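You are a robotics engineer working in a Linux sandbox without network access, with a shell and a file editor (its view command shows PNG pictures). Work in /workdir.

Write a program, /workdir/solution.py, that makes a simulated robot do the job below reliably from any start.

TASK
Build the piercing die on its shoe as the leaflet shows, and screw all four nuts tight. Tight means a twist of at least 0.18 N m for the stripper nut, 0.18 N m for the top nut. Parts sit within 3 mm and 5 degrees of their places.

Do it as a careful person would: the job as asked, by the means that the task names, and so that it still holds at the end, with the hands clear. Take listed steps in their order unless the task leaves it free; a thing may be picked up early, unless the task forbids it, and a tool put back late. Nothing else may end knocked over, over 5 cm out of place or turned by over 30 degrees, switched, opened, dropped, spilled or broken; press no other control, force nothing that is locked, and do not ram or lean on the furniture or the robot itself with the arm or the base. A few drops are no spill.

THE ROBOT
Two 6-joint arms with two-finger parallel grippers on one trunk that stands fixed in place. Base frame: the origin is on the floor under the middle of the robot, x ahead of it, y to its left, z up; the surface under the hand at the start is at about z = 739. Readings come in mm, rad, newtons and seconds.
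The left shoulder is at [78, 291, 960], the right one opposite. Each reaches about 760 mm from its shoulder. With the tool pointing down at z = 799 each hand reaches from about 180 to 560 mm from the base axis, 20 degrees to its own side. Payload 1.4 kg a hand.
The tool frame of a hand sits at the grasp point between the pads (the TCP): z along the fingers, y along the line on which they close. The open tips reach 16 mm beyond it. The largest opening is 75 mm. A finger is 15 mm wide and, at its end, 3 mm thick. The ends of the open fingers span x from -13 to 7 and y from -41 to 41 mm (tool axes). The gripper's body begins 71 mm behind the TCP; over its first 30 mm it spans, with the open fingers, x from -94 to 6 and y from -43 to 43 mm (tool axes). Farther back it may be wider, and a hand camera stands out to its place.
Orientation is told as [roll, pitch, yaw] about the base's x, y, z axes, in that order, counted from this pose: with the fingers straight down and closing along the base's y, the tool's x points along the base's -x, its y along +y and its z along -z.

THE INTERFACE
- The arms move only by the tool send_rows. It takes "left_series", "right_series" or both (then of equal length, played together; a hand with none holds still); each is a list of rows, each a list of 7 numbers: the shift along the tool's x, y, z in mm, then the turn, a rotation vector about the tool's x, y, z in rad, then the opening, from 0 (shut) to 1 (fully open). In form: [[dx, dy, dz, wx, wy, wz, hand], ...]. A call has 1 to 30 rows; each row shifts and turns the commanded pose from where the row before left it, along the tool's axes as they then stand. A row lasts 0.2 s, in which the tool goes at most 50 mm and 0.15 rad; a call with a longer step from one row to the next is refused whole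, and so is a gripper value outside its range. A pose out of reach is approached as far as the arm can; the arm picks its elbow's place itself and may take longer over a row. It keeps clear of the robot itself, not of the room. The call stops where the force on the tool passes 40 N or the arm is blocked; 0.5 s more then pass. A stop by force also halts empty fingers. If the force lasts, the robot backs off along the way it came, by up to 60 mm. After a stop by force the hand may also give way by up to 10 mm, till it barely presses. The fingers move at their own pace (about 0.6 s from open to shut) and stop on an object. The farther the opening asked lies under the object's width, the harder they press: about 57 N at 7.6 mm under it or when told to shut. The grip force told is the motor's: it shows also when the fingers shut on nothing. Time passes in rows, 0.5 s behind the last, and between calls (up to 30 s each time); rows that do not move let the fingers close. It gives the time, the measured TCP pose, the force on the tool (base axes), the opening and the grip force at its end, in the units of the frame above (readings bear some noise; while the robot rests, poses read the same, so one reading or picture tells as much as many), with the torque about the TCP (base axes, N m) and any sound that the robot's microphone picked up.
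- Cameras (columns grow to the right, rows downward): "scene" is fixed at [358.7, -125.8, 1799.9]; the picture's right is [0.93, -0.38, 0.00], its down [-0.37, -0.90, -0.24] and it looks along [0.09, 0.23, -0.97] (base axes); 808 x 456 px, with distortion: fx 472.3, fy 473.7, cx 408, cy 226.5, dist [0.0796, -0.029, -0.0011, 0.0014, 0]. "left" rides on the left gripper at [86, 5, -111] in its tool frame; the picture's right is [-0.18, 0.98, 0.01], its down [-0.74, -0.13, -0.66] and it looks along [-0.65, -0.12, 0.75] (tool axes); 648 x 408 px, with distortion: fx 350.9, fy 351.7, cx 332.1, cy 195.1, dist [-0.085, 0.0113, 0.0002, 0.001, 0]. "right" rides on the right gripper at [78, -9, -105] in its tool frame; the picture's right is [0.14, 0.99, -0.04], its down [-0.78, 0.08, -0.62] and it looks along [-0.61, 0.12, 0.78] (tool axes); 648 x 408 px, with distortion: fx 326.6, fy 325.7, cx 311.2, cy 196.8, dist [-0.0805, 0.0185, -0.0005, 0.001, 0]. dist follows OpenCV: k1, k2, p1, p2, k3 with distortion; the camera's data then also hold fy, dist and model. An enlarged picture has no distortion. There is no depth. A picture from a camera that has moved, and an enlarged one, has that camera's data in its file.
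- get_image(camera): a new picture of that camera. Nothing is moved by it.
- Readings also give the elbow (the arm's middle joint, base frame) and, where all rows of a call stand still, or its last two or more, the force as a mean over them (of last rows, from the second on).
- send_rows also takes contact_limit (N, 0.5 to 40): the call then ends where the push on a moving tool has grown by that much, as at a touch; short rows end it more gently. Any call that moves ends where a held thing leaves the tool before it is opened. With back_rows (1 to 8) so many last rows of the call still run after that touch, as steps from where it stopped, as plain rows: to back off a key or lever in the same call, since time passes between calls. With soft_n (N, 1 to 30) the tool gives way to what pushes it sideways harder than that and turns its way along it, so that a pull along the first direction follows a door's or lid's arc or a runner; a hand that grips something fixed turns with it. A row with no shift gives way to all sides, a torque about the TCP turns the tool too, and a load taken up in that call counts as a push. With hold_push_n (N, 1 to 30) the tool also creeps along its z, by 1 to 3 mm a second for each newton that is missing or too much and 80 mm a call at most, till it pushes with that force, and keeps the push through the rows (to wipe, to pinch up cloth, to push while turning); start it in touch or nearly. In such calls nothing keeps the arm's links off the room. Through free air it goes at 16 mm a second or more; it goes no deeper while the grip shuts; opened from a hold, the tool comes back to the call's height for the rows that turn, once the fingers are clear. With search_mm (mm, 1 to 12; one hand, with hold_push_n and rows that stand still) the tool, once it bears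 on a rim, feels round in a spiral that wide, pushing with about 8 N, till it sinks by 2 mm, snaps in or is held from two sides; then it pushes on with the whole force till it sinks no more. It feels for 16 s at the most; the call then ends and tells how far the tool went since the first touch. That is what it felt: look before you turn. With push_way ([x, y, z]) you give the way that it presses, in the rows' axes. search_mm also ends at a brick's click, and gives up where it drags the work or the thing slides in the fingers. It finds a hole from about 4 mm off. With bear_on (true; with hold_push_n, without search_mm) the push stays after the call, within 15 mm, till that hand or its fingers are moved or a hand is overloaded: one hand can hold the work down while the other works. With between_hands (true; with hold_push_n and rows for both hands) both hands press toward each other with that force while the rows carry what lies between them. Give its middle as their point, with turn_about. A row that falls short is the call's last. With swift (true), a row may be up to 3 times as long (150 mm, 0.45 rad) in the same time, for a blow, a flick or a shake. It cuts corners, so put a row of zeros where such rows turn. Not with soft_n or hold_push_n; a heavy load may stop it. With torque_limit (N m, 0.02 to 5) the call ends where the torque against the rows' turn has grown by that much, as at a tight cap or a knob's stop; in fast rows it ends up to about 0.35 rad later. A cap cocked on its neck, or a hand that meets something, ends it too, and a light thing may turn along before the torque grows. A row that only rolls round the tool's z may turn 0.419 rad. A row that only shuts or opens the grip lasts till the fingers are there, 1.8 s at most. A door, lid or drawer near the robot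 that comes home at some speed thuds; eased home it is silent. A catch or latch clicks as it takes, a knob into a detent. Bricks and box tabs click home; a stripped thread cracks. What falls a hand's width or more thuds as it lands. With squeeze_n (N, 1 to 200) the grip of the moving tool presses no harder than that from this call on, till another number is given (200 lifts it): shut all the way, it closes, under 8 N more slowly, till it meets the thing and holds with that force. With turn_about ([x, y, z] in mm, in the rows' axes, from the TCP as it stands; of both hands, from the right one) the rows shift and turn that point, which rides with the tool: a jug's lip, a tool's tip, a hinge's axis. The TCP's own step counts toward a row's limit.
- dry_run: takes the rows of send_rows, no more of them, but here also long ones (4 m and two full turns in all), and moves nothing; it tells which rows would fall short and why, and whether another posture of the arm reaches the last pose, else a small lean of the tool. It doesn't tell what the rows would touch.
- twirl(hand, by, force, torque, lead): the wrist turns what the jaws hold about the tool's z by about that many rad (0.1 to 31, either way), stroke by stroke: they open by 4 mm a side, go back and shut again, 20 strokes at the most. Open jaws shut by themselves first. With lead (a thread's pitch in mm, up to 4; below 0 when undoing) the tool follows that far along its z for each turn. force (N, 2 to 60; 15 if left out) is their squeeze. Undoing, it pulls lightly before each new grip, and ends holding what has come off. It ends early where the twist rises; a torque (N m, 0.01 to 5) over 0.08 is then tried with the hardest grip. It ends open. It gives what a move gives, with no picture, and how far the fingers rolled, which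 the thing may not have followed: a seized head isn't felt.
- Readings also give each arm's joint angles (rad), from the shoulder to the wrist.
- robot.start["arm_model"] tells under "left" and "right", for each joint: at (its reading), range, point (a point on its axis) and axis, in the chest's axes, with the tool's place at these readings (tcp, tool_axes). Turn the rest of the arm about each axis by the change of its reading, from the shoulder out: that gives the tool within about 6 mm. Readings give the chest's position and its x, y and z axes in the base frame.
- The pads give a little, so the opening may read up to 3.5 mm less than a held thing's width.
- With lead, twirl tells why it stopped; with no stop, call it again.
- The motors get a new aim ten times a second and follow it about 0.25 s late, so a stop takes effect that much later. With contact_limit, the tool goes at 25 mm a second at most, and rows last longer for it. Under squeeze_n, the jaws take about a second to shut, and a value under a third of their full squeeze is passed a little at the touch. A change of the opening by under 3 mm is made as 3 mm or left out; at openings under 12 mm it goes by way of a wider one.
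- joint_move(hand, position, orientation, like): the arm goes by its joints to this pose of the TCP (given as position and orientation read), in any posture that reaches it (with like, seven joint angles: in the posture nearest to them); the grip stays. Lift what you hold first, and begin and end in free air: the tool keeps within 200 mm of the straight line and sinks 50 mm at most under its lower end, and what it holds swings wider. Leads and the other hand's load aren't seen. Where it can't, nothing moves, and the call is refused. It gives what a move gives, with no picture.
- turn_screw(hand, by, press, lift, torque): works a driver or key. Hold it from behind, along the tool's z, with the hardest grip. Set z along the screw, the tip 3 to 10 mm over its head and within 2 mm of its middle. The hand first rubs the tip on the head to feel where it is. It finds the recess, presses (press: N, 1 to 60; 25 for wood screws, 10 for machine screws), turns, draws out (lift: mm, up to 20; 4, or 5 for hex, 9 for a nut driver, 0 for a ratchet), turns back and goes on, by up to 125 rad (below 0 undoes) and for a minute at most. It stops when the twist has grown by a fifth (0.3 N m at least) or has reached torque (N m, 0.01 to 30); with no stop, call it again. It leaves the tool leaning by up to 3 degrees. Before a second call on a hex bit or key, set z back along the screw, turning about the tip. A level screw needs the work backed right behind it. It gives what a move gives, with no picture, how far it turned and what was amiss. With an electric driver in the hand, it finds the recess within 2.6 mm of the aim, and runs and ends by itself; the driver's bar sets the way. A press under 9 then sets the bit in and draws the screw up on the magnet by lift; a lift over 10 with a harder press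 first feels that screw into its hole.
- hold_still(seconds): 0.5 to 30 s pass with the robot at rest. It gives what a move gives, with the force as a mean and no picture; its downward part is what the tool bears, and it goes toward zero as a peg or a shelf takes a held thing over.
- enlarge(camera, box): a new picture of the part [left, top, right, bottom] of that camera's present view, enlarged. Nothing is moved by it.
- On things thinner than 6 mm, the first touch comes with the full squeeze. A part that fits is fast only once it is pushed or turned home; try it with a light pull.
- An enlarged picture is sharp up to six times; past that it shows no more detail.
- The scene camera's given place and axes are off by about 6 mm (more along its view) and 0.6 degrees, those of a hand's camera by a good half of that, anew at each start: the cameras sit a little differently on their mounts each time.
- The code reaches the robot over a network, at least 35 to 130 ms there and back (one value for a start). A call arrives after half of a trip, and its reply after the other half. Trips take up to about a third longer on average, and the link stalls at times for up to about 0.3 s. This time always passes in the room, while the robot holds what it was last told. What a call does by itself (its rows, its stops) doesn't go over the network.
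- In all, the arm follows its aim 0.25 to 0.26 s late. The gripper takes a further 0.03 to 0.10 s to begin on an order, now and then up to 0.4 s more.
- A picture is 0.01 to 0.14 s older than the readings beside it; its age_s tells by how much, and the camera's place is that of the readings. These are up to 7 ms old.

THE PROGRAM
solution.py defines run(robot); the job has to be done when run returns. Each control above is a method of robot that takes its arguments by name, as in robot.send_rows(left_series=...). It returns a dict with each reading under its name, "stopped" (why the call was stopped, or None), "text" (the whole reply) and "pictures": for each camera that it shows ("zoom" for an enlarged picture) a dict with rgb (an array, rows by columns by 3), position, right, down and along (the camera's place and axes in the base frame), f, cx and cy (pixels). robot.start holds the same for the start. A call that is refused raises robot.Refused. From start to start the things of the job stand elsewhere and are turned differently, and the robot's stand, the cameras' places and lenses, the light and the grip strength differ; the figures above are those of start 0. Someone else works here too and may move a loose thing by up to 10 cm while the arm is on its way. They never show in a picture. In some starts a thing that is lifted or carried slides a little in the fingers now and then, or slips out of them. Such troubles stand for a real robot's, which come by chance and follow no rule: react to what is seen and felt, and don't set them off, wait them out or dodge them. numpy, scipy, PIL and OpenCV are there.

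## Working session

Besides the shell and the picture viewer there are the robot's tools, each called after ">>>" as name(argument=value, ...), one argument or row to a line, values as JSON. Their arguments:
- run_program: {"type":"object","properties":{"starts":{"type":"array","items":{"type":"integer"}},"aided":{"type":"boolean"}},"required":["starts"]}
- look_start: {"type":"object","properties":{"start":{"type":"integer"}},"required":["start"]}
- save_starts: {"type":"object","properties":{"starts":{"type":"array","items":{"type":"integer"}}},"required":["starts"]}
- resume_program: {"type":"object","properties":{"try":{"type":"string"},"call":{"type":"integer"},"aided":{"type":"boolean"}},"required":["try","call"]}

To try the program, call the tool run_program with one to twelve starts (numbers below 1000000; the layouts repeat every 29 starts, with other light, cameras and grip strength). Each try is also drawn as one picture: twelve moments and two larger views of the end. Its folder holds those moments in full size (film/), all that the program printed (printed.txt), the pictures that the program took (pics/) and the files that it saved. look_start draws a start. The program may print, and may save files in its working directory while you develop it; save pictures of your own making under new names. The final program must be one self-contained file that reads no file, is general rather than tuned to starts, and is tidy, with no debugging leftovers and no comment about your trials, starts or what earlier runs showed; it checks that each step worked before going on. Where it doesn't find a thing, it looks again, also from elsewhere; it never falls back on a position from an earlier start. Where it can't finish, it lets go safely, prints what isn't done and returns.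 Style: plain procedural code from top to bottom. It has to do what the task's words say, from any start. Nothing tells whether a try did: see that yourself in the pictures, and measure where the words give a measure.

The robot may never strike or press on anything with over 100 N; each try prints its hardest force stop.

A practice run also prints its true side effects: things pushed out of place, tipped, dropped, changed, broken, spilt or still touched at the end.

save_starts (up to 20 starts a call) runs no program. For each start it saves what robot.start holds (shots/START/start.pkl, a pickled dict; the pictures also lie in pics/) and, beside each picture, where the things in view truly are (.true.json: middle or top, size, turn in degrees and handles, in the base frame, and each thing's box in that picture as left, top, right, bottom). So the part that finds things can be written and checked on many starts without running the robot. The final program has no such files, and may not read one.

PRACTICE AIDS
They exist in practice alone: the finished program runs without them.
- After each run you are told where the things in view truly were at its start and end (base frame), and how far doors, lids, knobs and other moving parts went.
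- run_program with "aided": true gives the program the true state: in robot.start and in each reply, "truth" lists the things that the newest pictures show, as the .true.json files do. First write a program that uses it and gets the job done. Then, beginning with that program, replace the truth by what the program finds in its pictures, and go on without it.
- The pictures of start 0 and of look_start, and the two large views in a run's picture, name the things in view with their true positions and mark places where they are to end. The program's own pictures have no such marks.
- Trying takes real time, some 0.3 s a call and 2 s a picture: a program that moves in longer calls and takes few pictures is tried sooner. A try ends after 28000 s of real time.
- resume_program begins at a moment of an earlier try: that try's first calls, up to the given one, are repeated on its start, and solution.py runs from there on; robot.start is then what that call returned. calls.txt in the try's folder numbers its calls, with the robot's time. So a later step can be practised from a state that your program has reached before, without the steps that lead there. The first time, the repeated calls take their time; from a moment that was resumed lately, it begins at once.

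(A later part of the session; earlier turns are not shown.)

View /workdir/runs/002_start0/z_leaf.png

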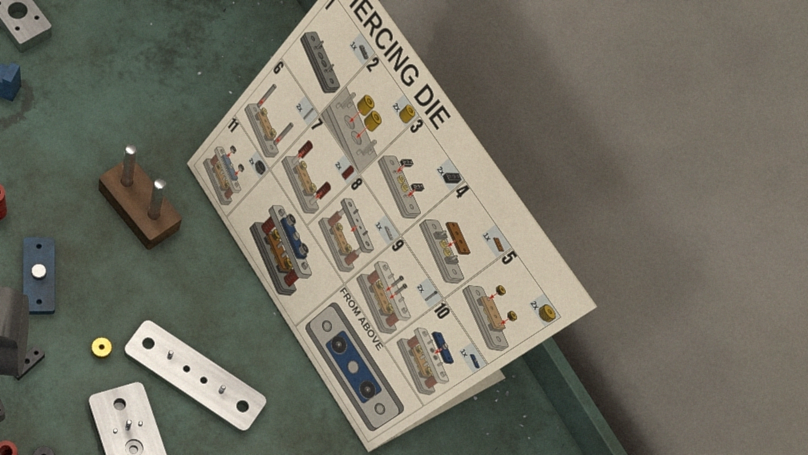

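View /workdir/runs/002_start0/z_leafb.png

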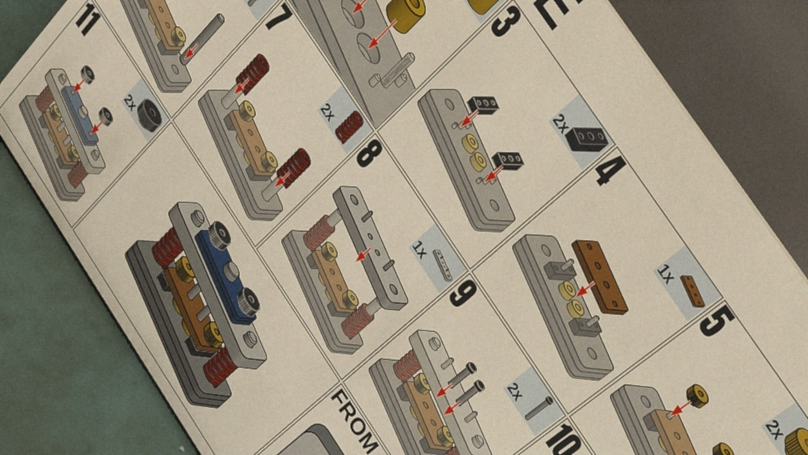

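View /workdir/runs/002_start0/z_shoe.png

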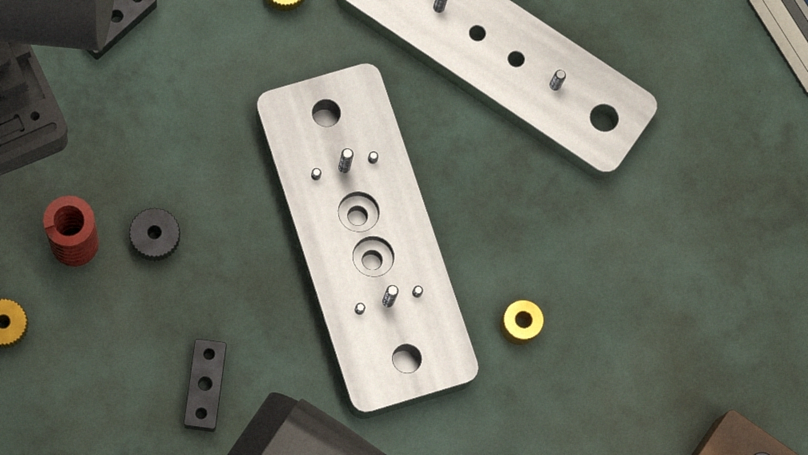

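View /workdir/runs/002_start0/film.png

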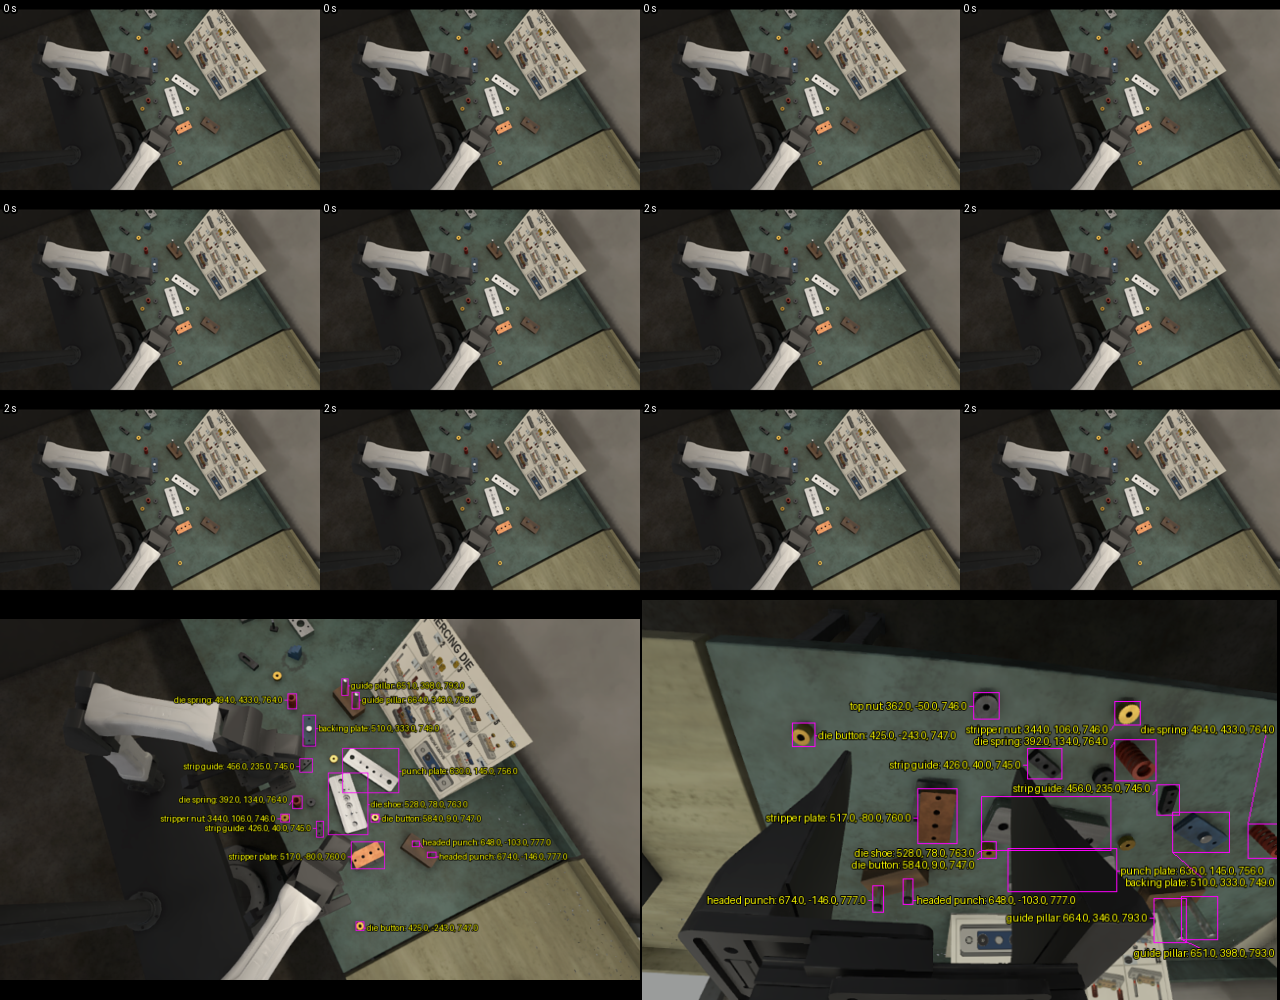

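```bash
cd /workdir && mkdir -p tmp && cat > tmp/m.py <<'EOF'
import pickle, numpy as np, json
from PIL import Image
ims=[]
for s in range(20):
    d=pickle.load(open(f'shots/{s}/start.pkl','rb'))
    p=d['pictures']['scene']
    ims.append(p['rgb'])
    print(s,p['rgb'].shape,p['position'],p['along'],p['right'],p['f'],d['left_position'],d['right_position'], d['pictures']['left']['rgb'].shape)
for k in range(0,20,6):
    sub=ims[k:k+6]
    while len(sub)<6: sub.append(sub[0]*0)
    Image.fromarray(np.vstack([np.hstack(sub[i:i+2]) for i in (0,2,4)])).save(f'tmp/m{k}.png')
for s in range(20):
    th={}
    for c in ('scene','left','right'):
        for t in json.load(open(f'shots/{s}/pics/000_{c}.true.json'))['things']:
            th[(t['name'],tuple(t['centre']))]=t
    print('---',s,len(th))
    for k in sorted(th):
        t=th[k]; 
        if s<4 or t['tilt'] or t['name'] in('die shoe',): print('  ',t['name'],t['centre'],t['size'],t['yaw'],t['tilt'],t['foot_top_z'])
EOF
python3 tmp/m.py
```

```text
0 (456, 808, 3) [ 358.7 -125.8 1799.9] [ 0.0928  0.2267 -0.9695] [ 0.9255 -0.3788  0.    ] 472.3 [299.4, 147.3, 1014.6] [316.0, -108.1, 960.7] (408, 648, 3)
1 (456, 808, 3) [ 243.8   67.7 1810.4] [ 0.199  -0.1424 -0.9696] [-0.582  -0.8132  0.    ] 606.8 [311.8, 117.9, 969.0] [247.1, -472.0, 1017.8] (408, 648, 3)
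2 (456, 808, 3) [ -96.8 -993.4 1613.8] [ 0.4234  0.6504 -0.6306] [ 0.8381 -0.5456  0.    ] 608.4 [272.6, 37.4, 960.8] [322.5, -228.2, 960.9] (408, 648, 3)
3 (456, 808, 3) [  32.8  123.  2062.2] [ 0.3423 -0.0771 -0.9364] [-0.2197 -0.9756  0.    ] 602.4 [304.2, 132.6, 965.1] [300.0, -147.2, 984.9] (408, 648, 3)
4 (456, 808, 3) [ 222.3  918.9 1177.3] [ 0.2569 -0.8797 -0.4001] [-0.9599 -0.2804  0.    ] 598.2 [307.6, 129.3, 953.4] [318.2, -100.8, 953.3] (408, 648, 3)
5 (456, 808, 3) [ 158.   888.3 1189.9] [ 0.2839 -0.8527 -0.4385] [-0.9488 -0.3159  0.    ] 593.2 [368.6, 230.5, 969.6] [290.1, -413.1, 967.2] (408, 648, 3)
6 (456, 808, 3) [  36.6  -65.7 2088.9] [ 0.2371  0.0742 -0.9687] [ 0.2985 -0.9544  0.    ] 561.7 [326.9, 76.3, 957.7] [327.6, -221.0, 957.3] (408, 648, 3)
7 (456, 808, 3) [ 203.1  904.9 1379.4] [ 0.2453 -0.7433 -0.6224] [-0.9496 -0.3134  0.    ] 442.7 [297.4, 152.6, 1004.7] [255.5, -95.4, 1005.4] (408, 648, 3)
8 (456, 808, 3) [ 274.5  218.  1750.4] [ 0.1921 -0.1286 -0.9729] [-0.5562 -0.831   0.    ] 555.6 [268.3, 445.4, 966.8] [297.4, -152.1, 969.2] (408, 648, 3)
9 (456, 808, 3) [ 214.    25.3 1771.9] [ 0.2496  0.0123 -0.9683] [ 0.0493 -0.9988  0.    ] 464.9 [305.8, 139.4, 956.7] [333.8, -211.0, 957.3] (408, 648, 3)
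10 (456, 808, 3) [ 161.8  -14.3 1765.3] [ 0.2411 -0.064  -0.9684] [-0.2564 -0.9666  0.    ] 509.1 [314.6, 347.4, 974.5] [246.4, -367.0, 1018.9] (408, 648, 3)
11 (456, 808, 3) [ 365.1  694.5 1400.4] [ 0.0306 -0.7652 -0.643 ] [-0.9992 -0.04    0.    ] 487.9 [325.1, 84.1, 959.6] [274.1, -191.2, 1022.2] (408, 648, 3)
12 (456, 808, 3) [ 241.7 -253.  1787.1] [ 0.1503  0.2218 -0.9634] [ 0.8278 -0.561   0.    ] 467.8 [300.0, 390.8, 961.8] [272.0, -286.4, 963.2] (408, 648, 3)
13 (456, 808, 3) [ 359.9 -869.1 1408.8] [-0.0659  0.7756 -0.6278] [0.9964 0.0847 0.    ] 620.6 [270.0, 38.7, 961.8] [325.4, -278.3, 1022.7] (408, 648, 3)
14 (456, 808, 3) [ 264.5  206.7 1752.4] [ 0.186  -0.2625 -0.9468] [-0.8159 -0.5782  0.    ] 485.9 [314.3, 118.1, 961.2] [289.5, -166.2, 1005.7] (408, 648, 3)
15 (456, 808, 3) [ 210.6  -32.8 1808.8] [ 0.2745  0.0058 -0.9616] [ 0.0213 -0.9998  0.    ] 614.5 [339.3, 264.8, 1011.9] [296.3, -402.1, 1003.6] (408, 648, 3)
16 (456, 808, 3) [ 108.2 -198.8 2091.7] [ 0.2312  0.2169 -0.9484] [ 0.6843 -0.7292  0.    ] 608.4 [330.9, 219.5, 970.0] [268.6, -54.4, 970.6] (408, 648, 3)
17 (456, 808, 3) [ 340.9   45.4 1769.3] [ 0.0741 -0.0014 -0.9973] [-0.0191 -0.9998  0.    ] 435.1 [325.9, 81.1, 955.4] [286.6, -171.2, 1018.1] (408, 648, 3)
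18 (456, 808, 3) [ 212.3  295.4 1714.7] [ 0.1872 -0.296  -0.9366] [-0.8452 -0.5345  0.    ] 474.9 [322.7, 85.2, 961.6] [327.3, -221.2, 961.1] (408, 648, 3)
19 (456, 808, 3) [   4.9  647.5 1409.2] [ 0.3886 -0.628  -0.6742] [-0.8504 -0.5262  0.    ] 509.6 [340.3, 204.4, 984.0] [270.1, -50.9, 959.6] (408, 648, 3)
--- 0 16
   backing plate [510.0, 333.0, 749.0] [96.0, 38.0, 20.0] 68.0 0 [739.0, 759.0]
   die button [425.0, -243.0, 747.0] [20.0, 20.0, 16.0] 170.0 0 [739.0, 755.0]
   die button [584.0, 9.0, 747.0] [20.0, 20.0, 16.0] 97.0 0 [739.0, 755.0]
   die shoe [528.0, 78.0, 763.0] [172.0, 66.0, 48.0] -95.0 0 [739.0, 787.0]
   die spring [392.0, 134.0, 764.0] [25.0, 25.0, 50.0] 178.0 0 [739.0, 789.0]
   die spring [494.0, 433.0, 764.0] [25.0, 25.0, 50.0] 163.0 0 [739.0, 789.0]
   guide pillar [651.0, 398.0, 793.0] [14.0, 14.0, 92.0] 52.0 0 [747.0, 839.0]
   guide pillar [664.0, 346.0, 793.0] [14.0, 14.0, 92.0] 75.0 0 [747.0, 839.0]
   headed punch [648.0, -103.0, 777.0] [13.0, 13.0, 59.0] -88.0 0 [747.0, 806.0]
   headed punch [674.0, -146.0, 777.0] [13.0, 13.0, 59.0] 170.0 0 [747.0, 806.0]
   punch plate [630.0, 145.0, 756.0] [172.0, 50.0, 34.0] 122.0 0 [739.0, 773.0]
   strip guide [426.0, 40.0, 745.0] [16.0, 44.0, 11.0] -30.0 0 [739.0, 750.0]
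   strip guide [456.0, 235.0, 745.0] [16.0, 44.0, 11.0] -69.0 0 [739.0, 750.0]
   stripper nut [344.0, 106.0, 746.0] [24.0, 24.0, 14.0] -18.0 0 [739.0, 753.0]
   stripper plate [517.0, -80.0, 760.0] [88.0, 44.0, 8.0] 4.0 0 [756.0, 764.0]
   top nut [362.0, -50.0, 746.0] [26.0, 26.0, 14.0] 112.0 0 [739.0, 753.0]
--- 1 16
   backing plate [418.0, -158.0, 758.0] [98.0, 39.0, 20.0] -121.0 0 [748.0, 768.0]
   die button [349.0, 251.0, 756.0] [20.0, 20.0, 16.0] 77.0 0 [748.0, 764.0]
   die button [532.0, -271.0, 756.0] [20.0, 20.0, 16.0] -31.0 0 [748.0, 764.0]
   die shoe [478.0, 29.0, 772.0] [175.0, 67.0, 49.0] -98.0 0 [748.0, 797.0]
   die spring [400.0, -292.0, 773.0] [25.0, 25.0, 51.0] -80.0 0 [748.0, 799.0]
   die spring [686.0, 268.0, 773.0] [25.0, 25.0, 51.0] 18.0 0 [748.0, 799.0]
   guide pillar [458.0, 203.0, 803.0] [14.0, 14.0, 94.0] -19.0 0 [756.0, 849.0]
   guide pillar [470.0, 257.0, 803.0] [14.0, 14.0, 94.0] 179.0 0 [756.0, 849.0]
   headed punch [550.0, -126.0, 786.0] [13.0, 13.0, 60.0] 175.0 0 [756.0, 816.0]
   headed punch [551.0, -177.0, 786.0] [13.0, 13.0, 60.0] 142.0 0 [756.0, 816.0]
   punch plate [610.0, 1.0, 765.0] [175.0, 51.0, 35.0] -74.0 0 [748.0, 782.0]
   strip guide [348.0, -11.0, 753.0] [16.0, 45.0, 11.0] -64.0 0 [748.0, 759.0]
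   strip guide [688.0, -301.0, 753.0] [16.0, 45.0, 11.0] -91.0 0 [748.0, 759.0]
   stripper nut [279.0, 129.0, 755.0] [24.0, 24.0, 14.0] -143.0 0 [748.0, 762.0]
   stripper plate [359.0, 146.0, 767.0] [90.0, 45.0, 8.0] 123.0 0 [763.0, 771.0]
   top nut [489.0, -244.0, 755.0] [26.0, 26.0, 14.0] 142.0 0 [748.0, 762.0]
--- 2 16
   backing plate [340.0, -462.0, 750.0] [102.0, 40.0, 21.0] -102.0 0 [739.0, 760.0]
   die button [347.0, 163.0, 748.0] [21.0, 21.0, 17.0] 55.0 0 [739.0, 756.0]
   die button [543.0, -256.0, 748.0] [21.0, 21.0, 17.0] 100.0 0 [739.0, 756.0]
   die shoe [484.0, -43.0, 765.0] [183.0, 70.0, 51.0] -85.0 0 [739.0, 791.0]
   die spring [497.0, -198.0, 766.0] [26.0, 26.0, 53.0] -63.0 0 [739.0, 792.0]
   die spring [555.0, -112.0, 766.0] [26.0, 26.0, 53.0] -20.0 0 [739.0, 792.0]
   guide pillar [628.0, 54.0, 797.0] [15.0, 15.0, 98.0] 132.0 0 [748.0, 846.0]
   guide pillar [628.0, 111.0, 797.0] [15.0, 15.0, 98.0] 141.0 0 [748.0, 846.0]
   headed punch [475.0, -323.0, 779.0] [14.0, 14.0, 63.0] 3.0 0 [748.0, 810.0]
   headed punch [478.0, -376.0, 779.0] [14.0, 14.0, 63.0] -53.0 0 [748.0, 810.0]
   punch plate [644.0, -89.0, 757.0] [183.0, 53.0, 36.0] -72.0 0 [739.0, 775.0]
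   strip guide [386.0, -127.0, 745.0] [17.0, 47.0, 12.0] 115.0 0 [739.0, 751.0]
   strip guide [413.0, 167.0, 745.0] [17.0, 47.0, 12.0] 28.0 0 [739.0, 751.0]
   stripper nut [348.0, 56.0, 747.0] [25.0, 25.0, 15.0] -143.0 0 [739.0, 754.0]
   stripper plate [516.0, 104.0, 759.0] [94.0, 47.0, 9.0] -65.0 0 [755.0, 764.0]
   top nut [331.0, -288.0, 747.0] [27.0, 27.0, 15.0] 66.0 0 [739.0, 754.0]
--- 3 16
   backing plate [482.0, 255.0, 752.0] [100.0, 40.0, 21.0] -85.0 0 [742.0, 763.0]
   die button [370.0, 287.0, 750.0] [21.0, 21.0, 17.0] 123.0 0 [742.0, 759.0]
   die button [638.0, -67.0, 750.0] [21.0, 21.0, 17.0] -170.0 0 [742.0, 759.0]
   die shoe [490.0, 39.0, 767.0] [179.0, 69.0, 50.0] 86.0 0 [742.0, 792.0]
   die spring [401.0, -90.0, 768.0] [26.0, 26.0, 52.0] 1.0 0 [742.0, 794.0]
   die spring [692.0, 315.0, 768.0] [26.0, 26.0, 52.0] -149.0 0 [742.0, 794.0]
   guide pillar [628.0, 183.0, 798.0] [14.0, 14.0, 96.0] 141.0 0 [750.0, 846.0]
   guide pillar [628.0, 239.0, 798.0] [14.0, 14.0, 96.0] -27.0 0 [750.0, 846.0]
   headed punch [606.0, -170.0, 781.0] [13.0, 13.0, 62.0] 49.0 0 [750.0, 812.0]
   headed punch [617.0, -221.0, 781.0] [13.0, 13.0, 62.0] 43.0 0 [750.0, 812.0]
   punch plate [594.0, 9.0, 760.0] [179.0, 52.0, 35.0] -105.0 0 [742.0, 777.0]
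   strip guide [331.0, 343.0, 748.0] [17.0, 46.0, 11.0] 77.0 0 [742.0, 753.0]
   strip guide [360.0, 68.0, 748.0] [17.0, 46.0, 11.0] -47.0 0 [742.0, 753.0]
   stripper nut [374.0, 180.0, 749.0] [25.0, 25.0, 15.0] -159.0 0 [742.0, 756.0]
   stripper plate [344.0, -201.0, 763.0] [92.0, 46.0, 8.0] -71.0 0 [758.0, 767.0]
   top nut [334.0, -279.0, 749.0] [27.0, 27.0, 15.0] 76.0 0 [742.0, 756.0]
--- 4 16
   die shoe [427.0, 42.0, 755.0] [169.0, 65.0, 48.0] 96.0 0 [731.0, 779.0]
--- 5 16
   die shoe [493.0, 116.0, 772.0] [163.0, 62.0, 46.0] -74.0 0 [749.0, 794.0]
--- 6 16
   die shoe [447.0, 16.0, 760.0] [163.0, 63.0, 46.0] -90.0 0 [737.0, 783.0]
--- 7 16
   die shoe [418.0, 79.0, 760.0] [164.0, 63.0, 46.0] 173.0 0 [737.0, 783.0]
--- 8 16
   die shoe [471.0, 46.0, 772.0] [166.0, 64.0, 47.0] -95.0 0 [749.0, 795.0]
--- 9 16
   die shoe [403.0, 14.0, 760.0] [185.0, 71.0, 52.0] 3.0 0 [734.0, 786.0]
--- 10 16
   die shoe [493.0, -117.0, 756.0] [175.0, 67.0, 49.0] -93.0 0 [731.0, 780.0]
--- 11 16
   die shoe [354.0, 18.0, 762.0] [174.0, 67.0, 49.0] -69.0 0 [738.0, 786.0]
--- 12 16
   die shoe [416.0, -55.0, 767.0] [185.0, 71.0, 52.0] -80.0 0 [741.0, 793.0]
--- 13 16
   die shoe [451.0, -37.0, 765.0] [185.0, 71.0, 52.0] -64.0 0 [739.0, 791.0]
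--- 14 16
   die shoe [501.0, -41.0, 763.0] [166.0, 64.0, 47.0] -101.0 0 [740.0, 786.0]
--- 15 16
   die shoe [456.0, 64.0, 756.0] [160.0, 61.0, 45.0] -69.0 0 [733.0, 778.0]
--- 16 16
   die shoe [480.0, 69.0, 774.0] [172.0, 66.0, 48.0] -87.0 0 [749.0, 798.0]
--- 17 16
   die shoe [566.0, -8.0, 757.0] [174.0, 67.0, 49.0] 86.0 0 [733.0, 782.0]
--- 18 16
   die shoe [453.0, -14.0, 764.0] [178.0, 68.0, 50.0] -90.0 0 [738.0, 789.0]
--- 19 16
   die shoe [283.0, 177.0, 761.0] [162.0, 62.0, 46.0] -28.0 0 [738.0, 784.0]
```

View /workdir/tmp/m0.png

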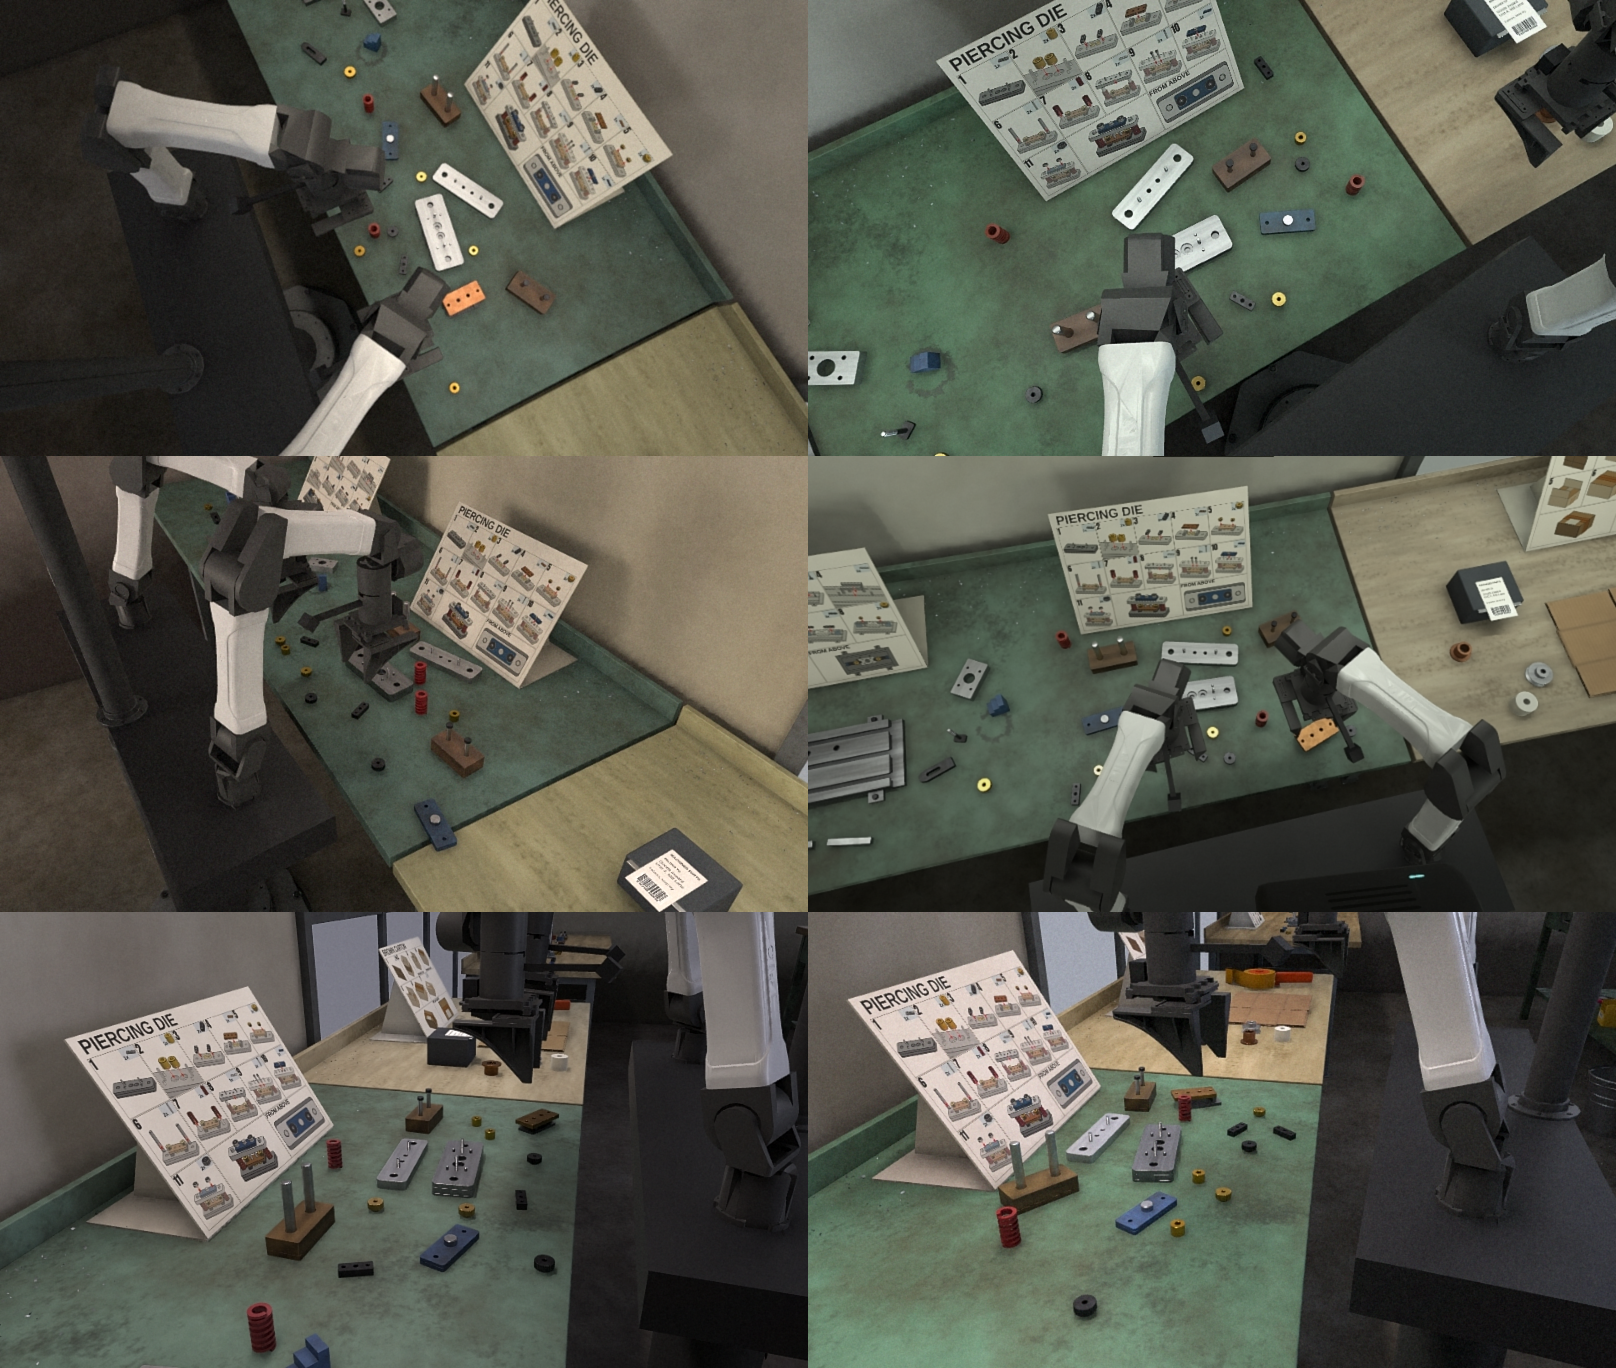

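View /workdir/tmp/m6.png

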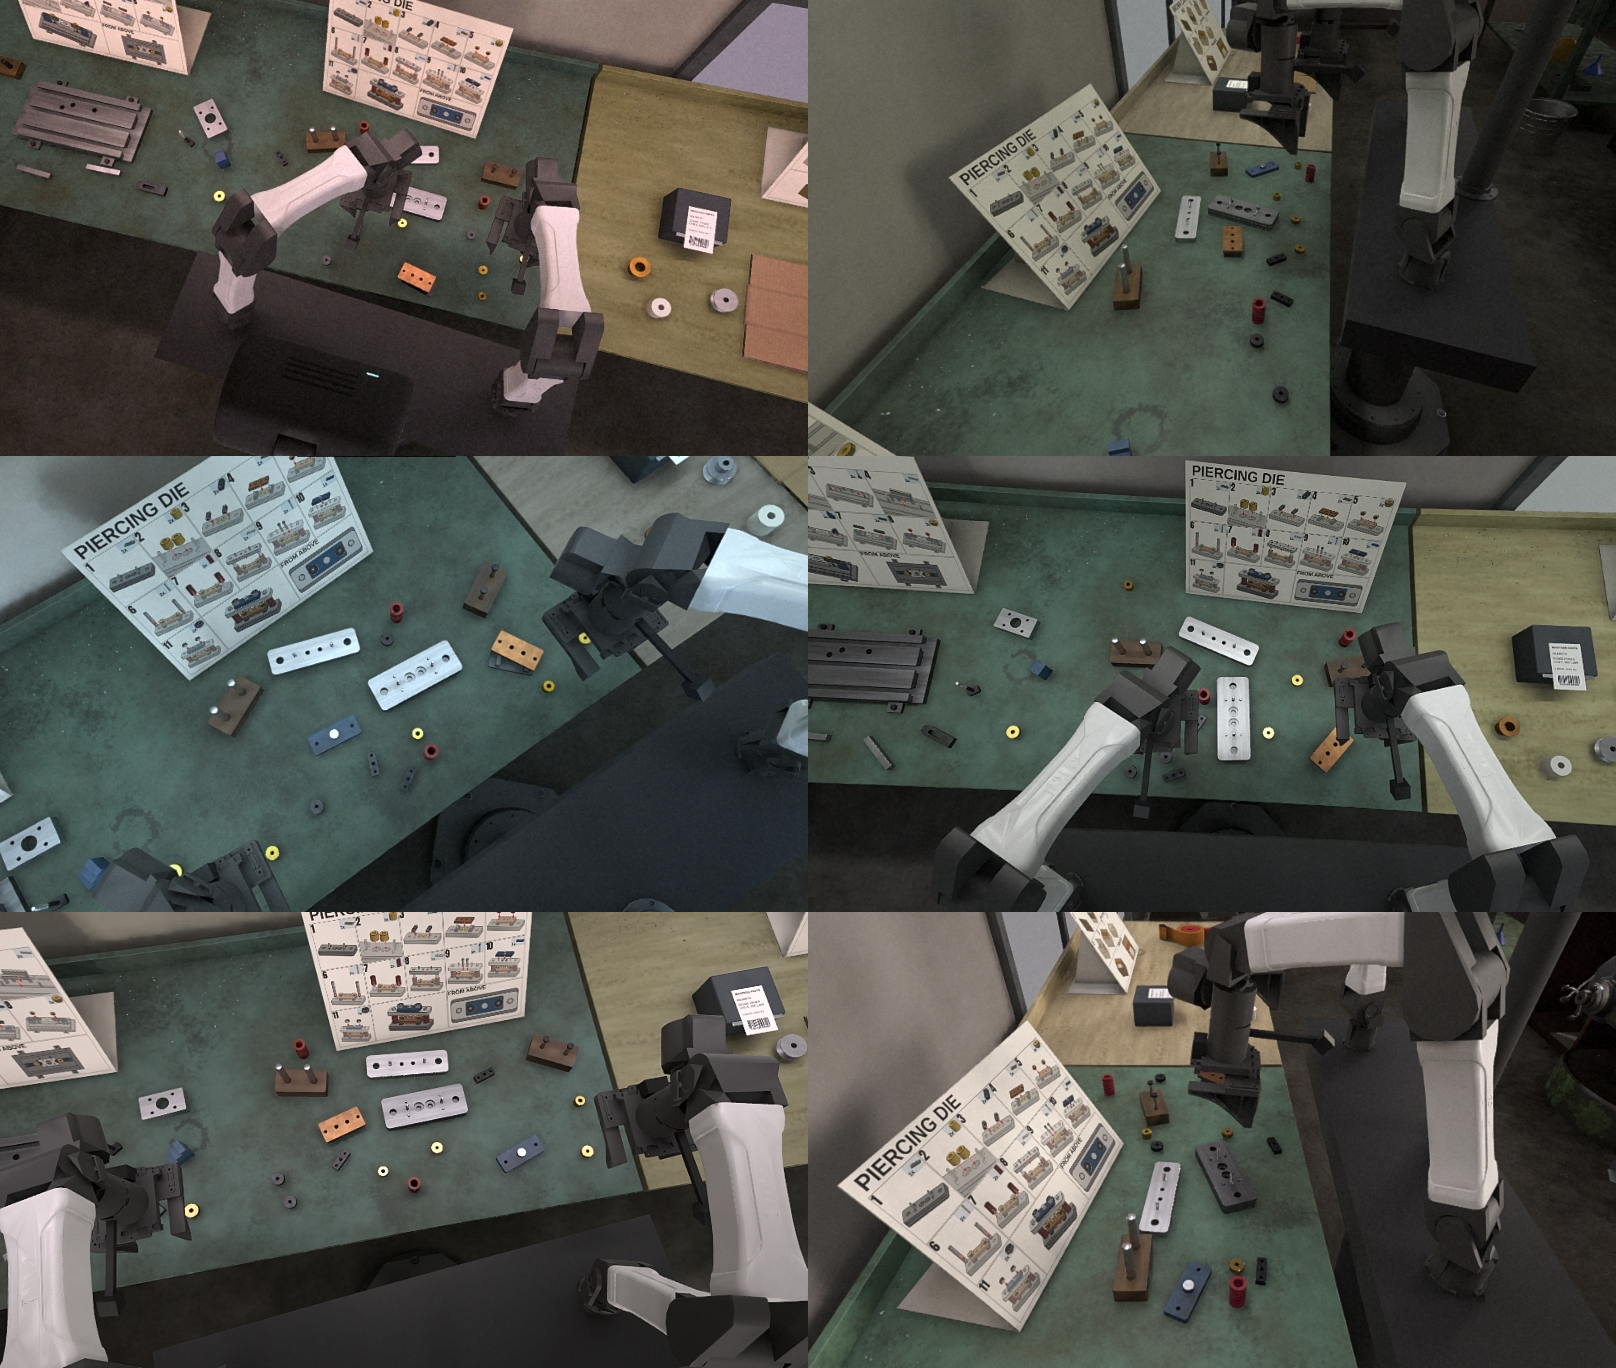

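View /workdir/tmp/m12.png

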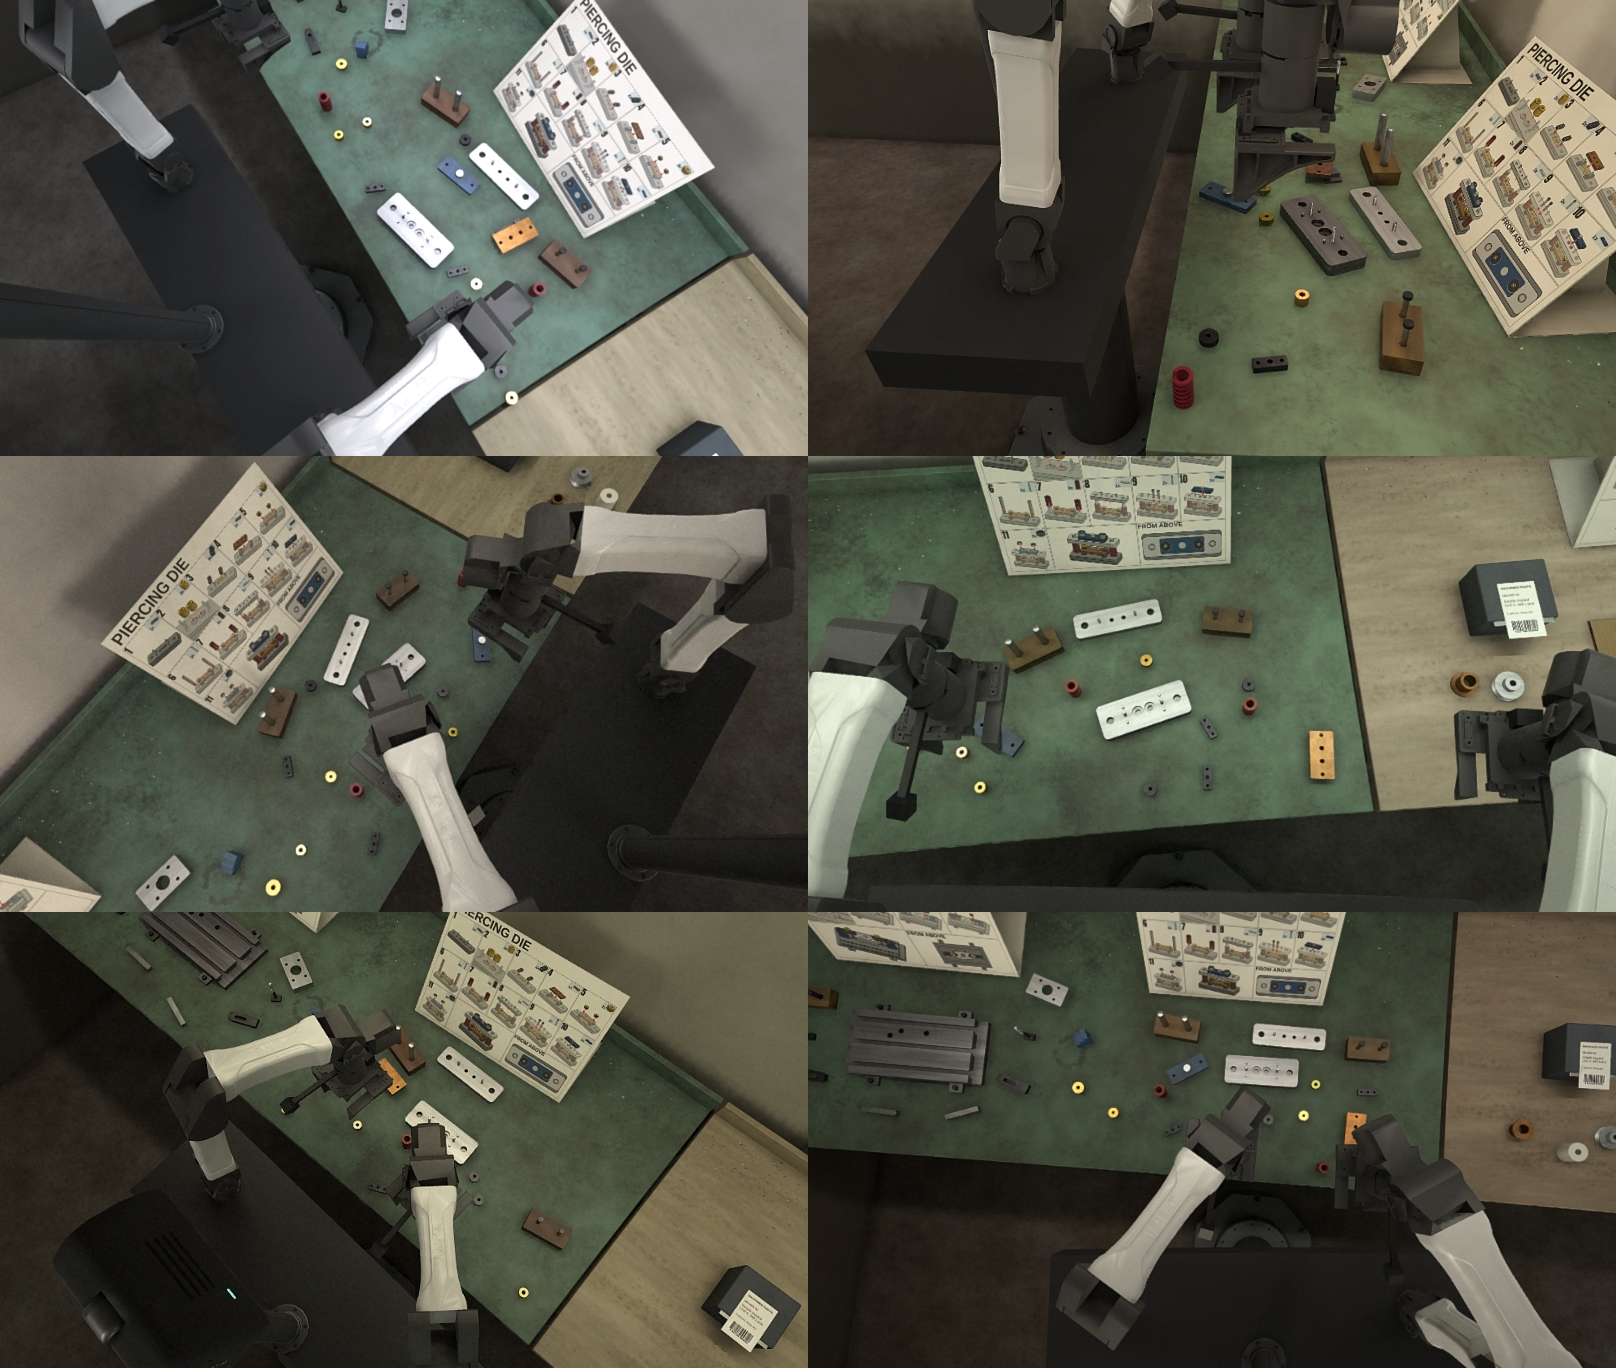

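```bash
cd /workdir && cat > solution.py <<'EOF'
import numpy as np, pickle, cv2, os, sys
from PIL import Image
def proj(p,P):
    P=np.atleast_2d(np.array(P,float))-p['position']
    x=P@p['right']/(P@p['along']); y=P@p['down']/(P@p['along'])
    if 'dist' in p:
        k1,k2,p1,p2,k3=p['dist']; r2=x*x+y*y; d=1+k1*r2+k2*r2*r2+k3*r2**3
        x,y=x*d+2*p1*x*y+p2*(r2+2*x*x), y*d+p1*(r2+2*y*y)+2*p2*x*y
    return np.stack([p['f']*x+p['cx'],p.get('fy',p['f'])*y+p['cy']],1)
def run(robot):
    sc=robot.start['pictures']['scene']
    print({a:c for a,c in sc.items() if a!='rgb'})
    tiles=[]
    for t in robot.start['truth']:
        u,v=proj(sc,t['centre'])[0]
        u=np.clip(u,68,740); v=np.clip(v,38,418)
        r=robot.enlarge(camera='scene',box=[int(u-67),int(v-38),int(u+67),int(v+38)])
        p=r['pictures']['zoom']
        Image.fromarray(p['rgb']).save('z_%s_%d.png'%(t['name'].replace(' ','_'),t['centre'][0]))
        u,v=proj(p,t['centre'])[0]
        tiles.append(cv2.getRectSubPix(p['rgb'],(400,400),(u,v)))
    Image.fromarray(np.vstack([np.hstack(tiles[i:i+4]) for i in (0,4,8,12)])).save('tiles.png')
EOF
```

```text
(no output)
```

>>> run_program(
  starts=[4,10],
  aided=true,
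)

```text
start 4: the program ran to its end; ended at 4 s after 16 calls; force stops 0; side effects: none; picture: runs/003_start4/film.png
truly, at the start (base frame, mm): die shoe middle [427.0, 42.0, 755.0], turned 96.0 degrees; stripper plate middle [328.0, -196.0, 750.0], turned 60.0 degrees; punch plate middle [523.0, 45.0, 748.0], turned 94.0 degrees; backing plate middle [384.0, 267.0, 741.0], turned -107.0 degrees; die button middle [444.0, -175.0, 739.0], turned 21.0 degrees; strip guide middle [314.0, 115.0, 737.0], turned 12.0 degrees; guide pillar middle [586.0, 318.0, 784.0], turned 145.0 degrees; die spring middle [526.0, 491.0, 756.0], turned 158.0 degrees; headed punch middle [545.0, -127.0, 768.0], turned -109.0 degrees; die button middle [406.0, -117.0, 739.0], turned -174.0 degrees; strip guide middle [484.0, 347.0, 737.0], turned -67.0 degrees; guide pillar middle [585.0, 265.0, 784.0], turned 51.0 degrees; die spring middle [634.0, 78.0, 756.0], turned 178.0 degrees; headed punch middle [544.0, -176.0, 768.0], turned -78.0 degrees; stripper nut middle [517.0, 193.0, 738.0], turned 101.0 degrees; top nut middle [262.0, 275.0, 738.0], turned -151.0 degrees
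truly, at the end (base frame, mm): die shoe middle [427.0, 42.0, 755.0], turned 96.0 degrees; stripper plate middle [328.0, -196.0, 750.0], turned 60.0 degrees; punch plate middle [523.0, 45.0, 748.0], turned 94.0 degrees; backing plate middle [384.0, 267.0, 741.0], turned -107.0 degrees; die button middle [444.0, -175.0, 739.0], turned 21.0 degrees; strip guide middle [314.0, 115.0, 737.0], turned 12.0 degrees; guide pillar middle [586.0, 318.0, 784.0], turned 145.0 degrees; die spring middle [526.0, 491.0, 756.0], turned 158.0 degrees; headed punch middle [545.0, -127.0, 768.0], turned -109.0 degrees; die button middle [406.0, -117.0, 739.0], turned -174.0 degrees; strip guide middle [484.0, 347.0, 737.0], turned -67.0 degrees; guide pillar middle [585.0, 265.0, 784.0], turned 51.0 degrees; die spring middle [634.0, 78.0, 756.0], turned 178.0 degrees; headed punch middle [544.0, -176.0, 768.0], turned -78.0 degrees; stripper nut middle [517.0, 193.0, 738.0], turned 101.0 degrees; top nut middle [262.0, 275.0, 738.0], turned -151.0 degrees
{'position': array([ 222.3,  918.9, 1177.3]), 'right': array([-0.9599, -0.2804,  0.    ]), 'down': array([-0.1122,  0.3841, -0.9165]), 'along': array([ 0.2569, -0.8797, -0.4001]), 'f': 598.2, 'cx': 428.2, 'cy': 232.5, 'fy': 598.8, 'dist': array([ 0.0548, -0.0188,  0.0007,  0.0001,  0.    ]), 'model': 'radial', 'age_s': 0.043}

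start 10: the program ran to its end; ended at 4 s after 16 calls; force stops 0; side effects: none; picture: runs/003_start10/film.png
truly, at the start (base frame, mm): die shoe middle [493.0, -117.0, 756.0], turned -93.0 degrees; stripper plate middle [497.0, 59.0, 752.0], turned -79.0 degrees; punch plate middle [597.0, -107.0, 749.0], turned -100.0 degrees; backing plate middle [346.0, -283.0, 741.0], turned -75.0 degrees; die button middle [422.0, -435.0, 739.0], turned 125.0 degrees; strip guide middle [532.0, -261.0, 737.0], turned -166.0 degrees; guide pillar middle [619.0, 146.0, 786.0], turned 83.0 degrees; die spring middle [682.0, 104.0, 757.0], turned -6.0 degrees; headed punch middle [554.0, -392.0, 769.0], turned -23.0 degrees; die button middle [381.0, 1.0, 739.0], turned -75.0 degrees; strip guide middle [428.0, 79.0, 737.0], turned 41.0 degrees; guide pillar middle [604.0, 93.0, 786.0], turned 173.0 degrees; die spring middle [335.0, -53.0, 757.0], turned 175.0 degrees; headed punch middle [526.0, -435.0, 769.0], turned -116.0 degrees; stripper nut middle [401.0, -119.0, 738.0], turned -154.0 degrees; top nut middle [421.0, 210.0, 738.0], turned 165.0 degrees
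truly, at the end (base frame, mm): die shoe middle [493.0, -117.0, 756.0], turned -93.0 degrees; stripper plate middle [497.0, 59.0, 752.0], turned -79.0 degrees; punch plate middle [597.0, -107.0, 749.0], turned -100.0 degrees; backing plate middle [346.0, -283.0, 741.0], turned -75.0 degrees; die button middle [422.0, -435.0, 739.0], turned 125.0 degrees; strip guide middle [532.0, -261.0, 737.0], turned -166.0 degrees; guide pillar middle [619.0, 146.0, 786.0], turned 83.0 degrees; die spring middle [682.0, 104.0, 757.0], turned -6.0 degrees; headed punch middle [554.0, -392.0, 769.0], turned -23.0 degrees; die button middle [381.0, 1.0, 739.0], turned -75.0 degrees; strip guide middle [428.0, 79.0, 737.0], turned 41.0 degrees; guide pillar middle [604.0, 93.0, 786.0], turned 173.0 degrees; die spring middle [335.0, -53.0, 757.0], turned 175.0 degrees; headed punch middle [526.0, -435.0, 769.0], turned -116.0 degrees; stripper nut middle [401.0, -119.0, 738.0], turned -154.0 degrees; top nut middle [421.0, 210.0, 738.0], turned 165.0 degrees
{'position': array([ 161.8,  -14.3, 1765.3]), 'right': array([-0.2564, -0.9666,  0.    ]), 'down': array([-0.936 ,  0.2483, -0.2495]), 'along': array([ 0.2411, -0.064 , -0.9684]), 'f': 509.1, 'cx': 413.8, 'cy': 233.9, 'fy': 507.4, 'dist': array([ 0.0818, -0.0273, -0.0009,  0.    ,  0.    ]), 'model': 'radial', 'age_s': 0.091}
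```

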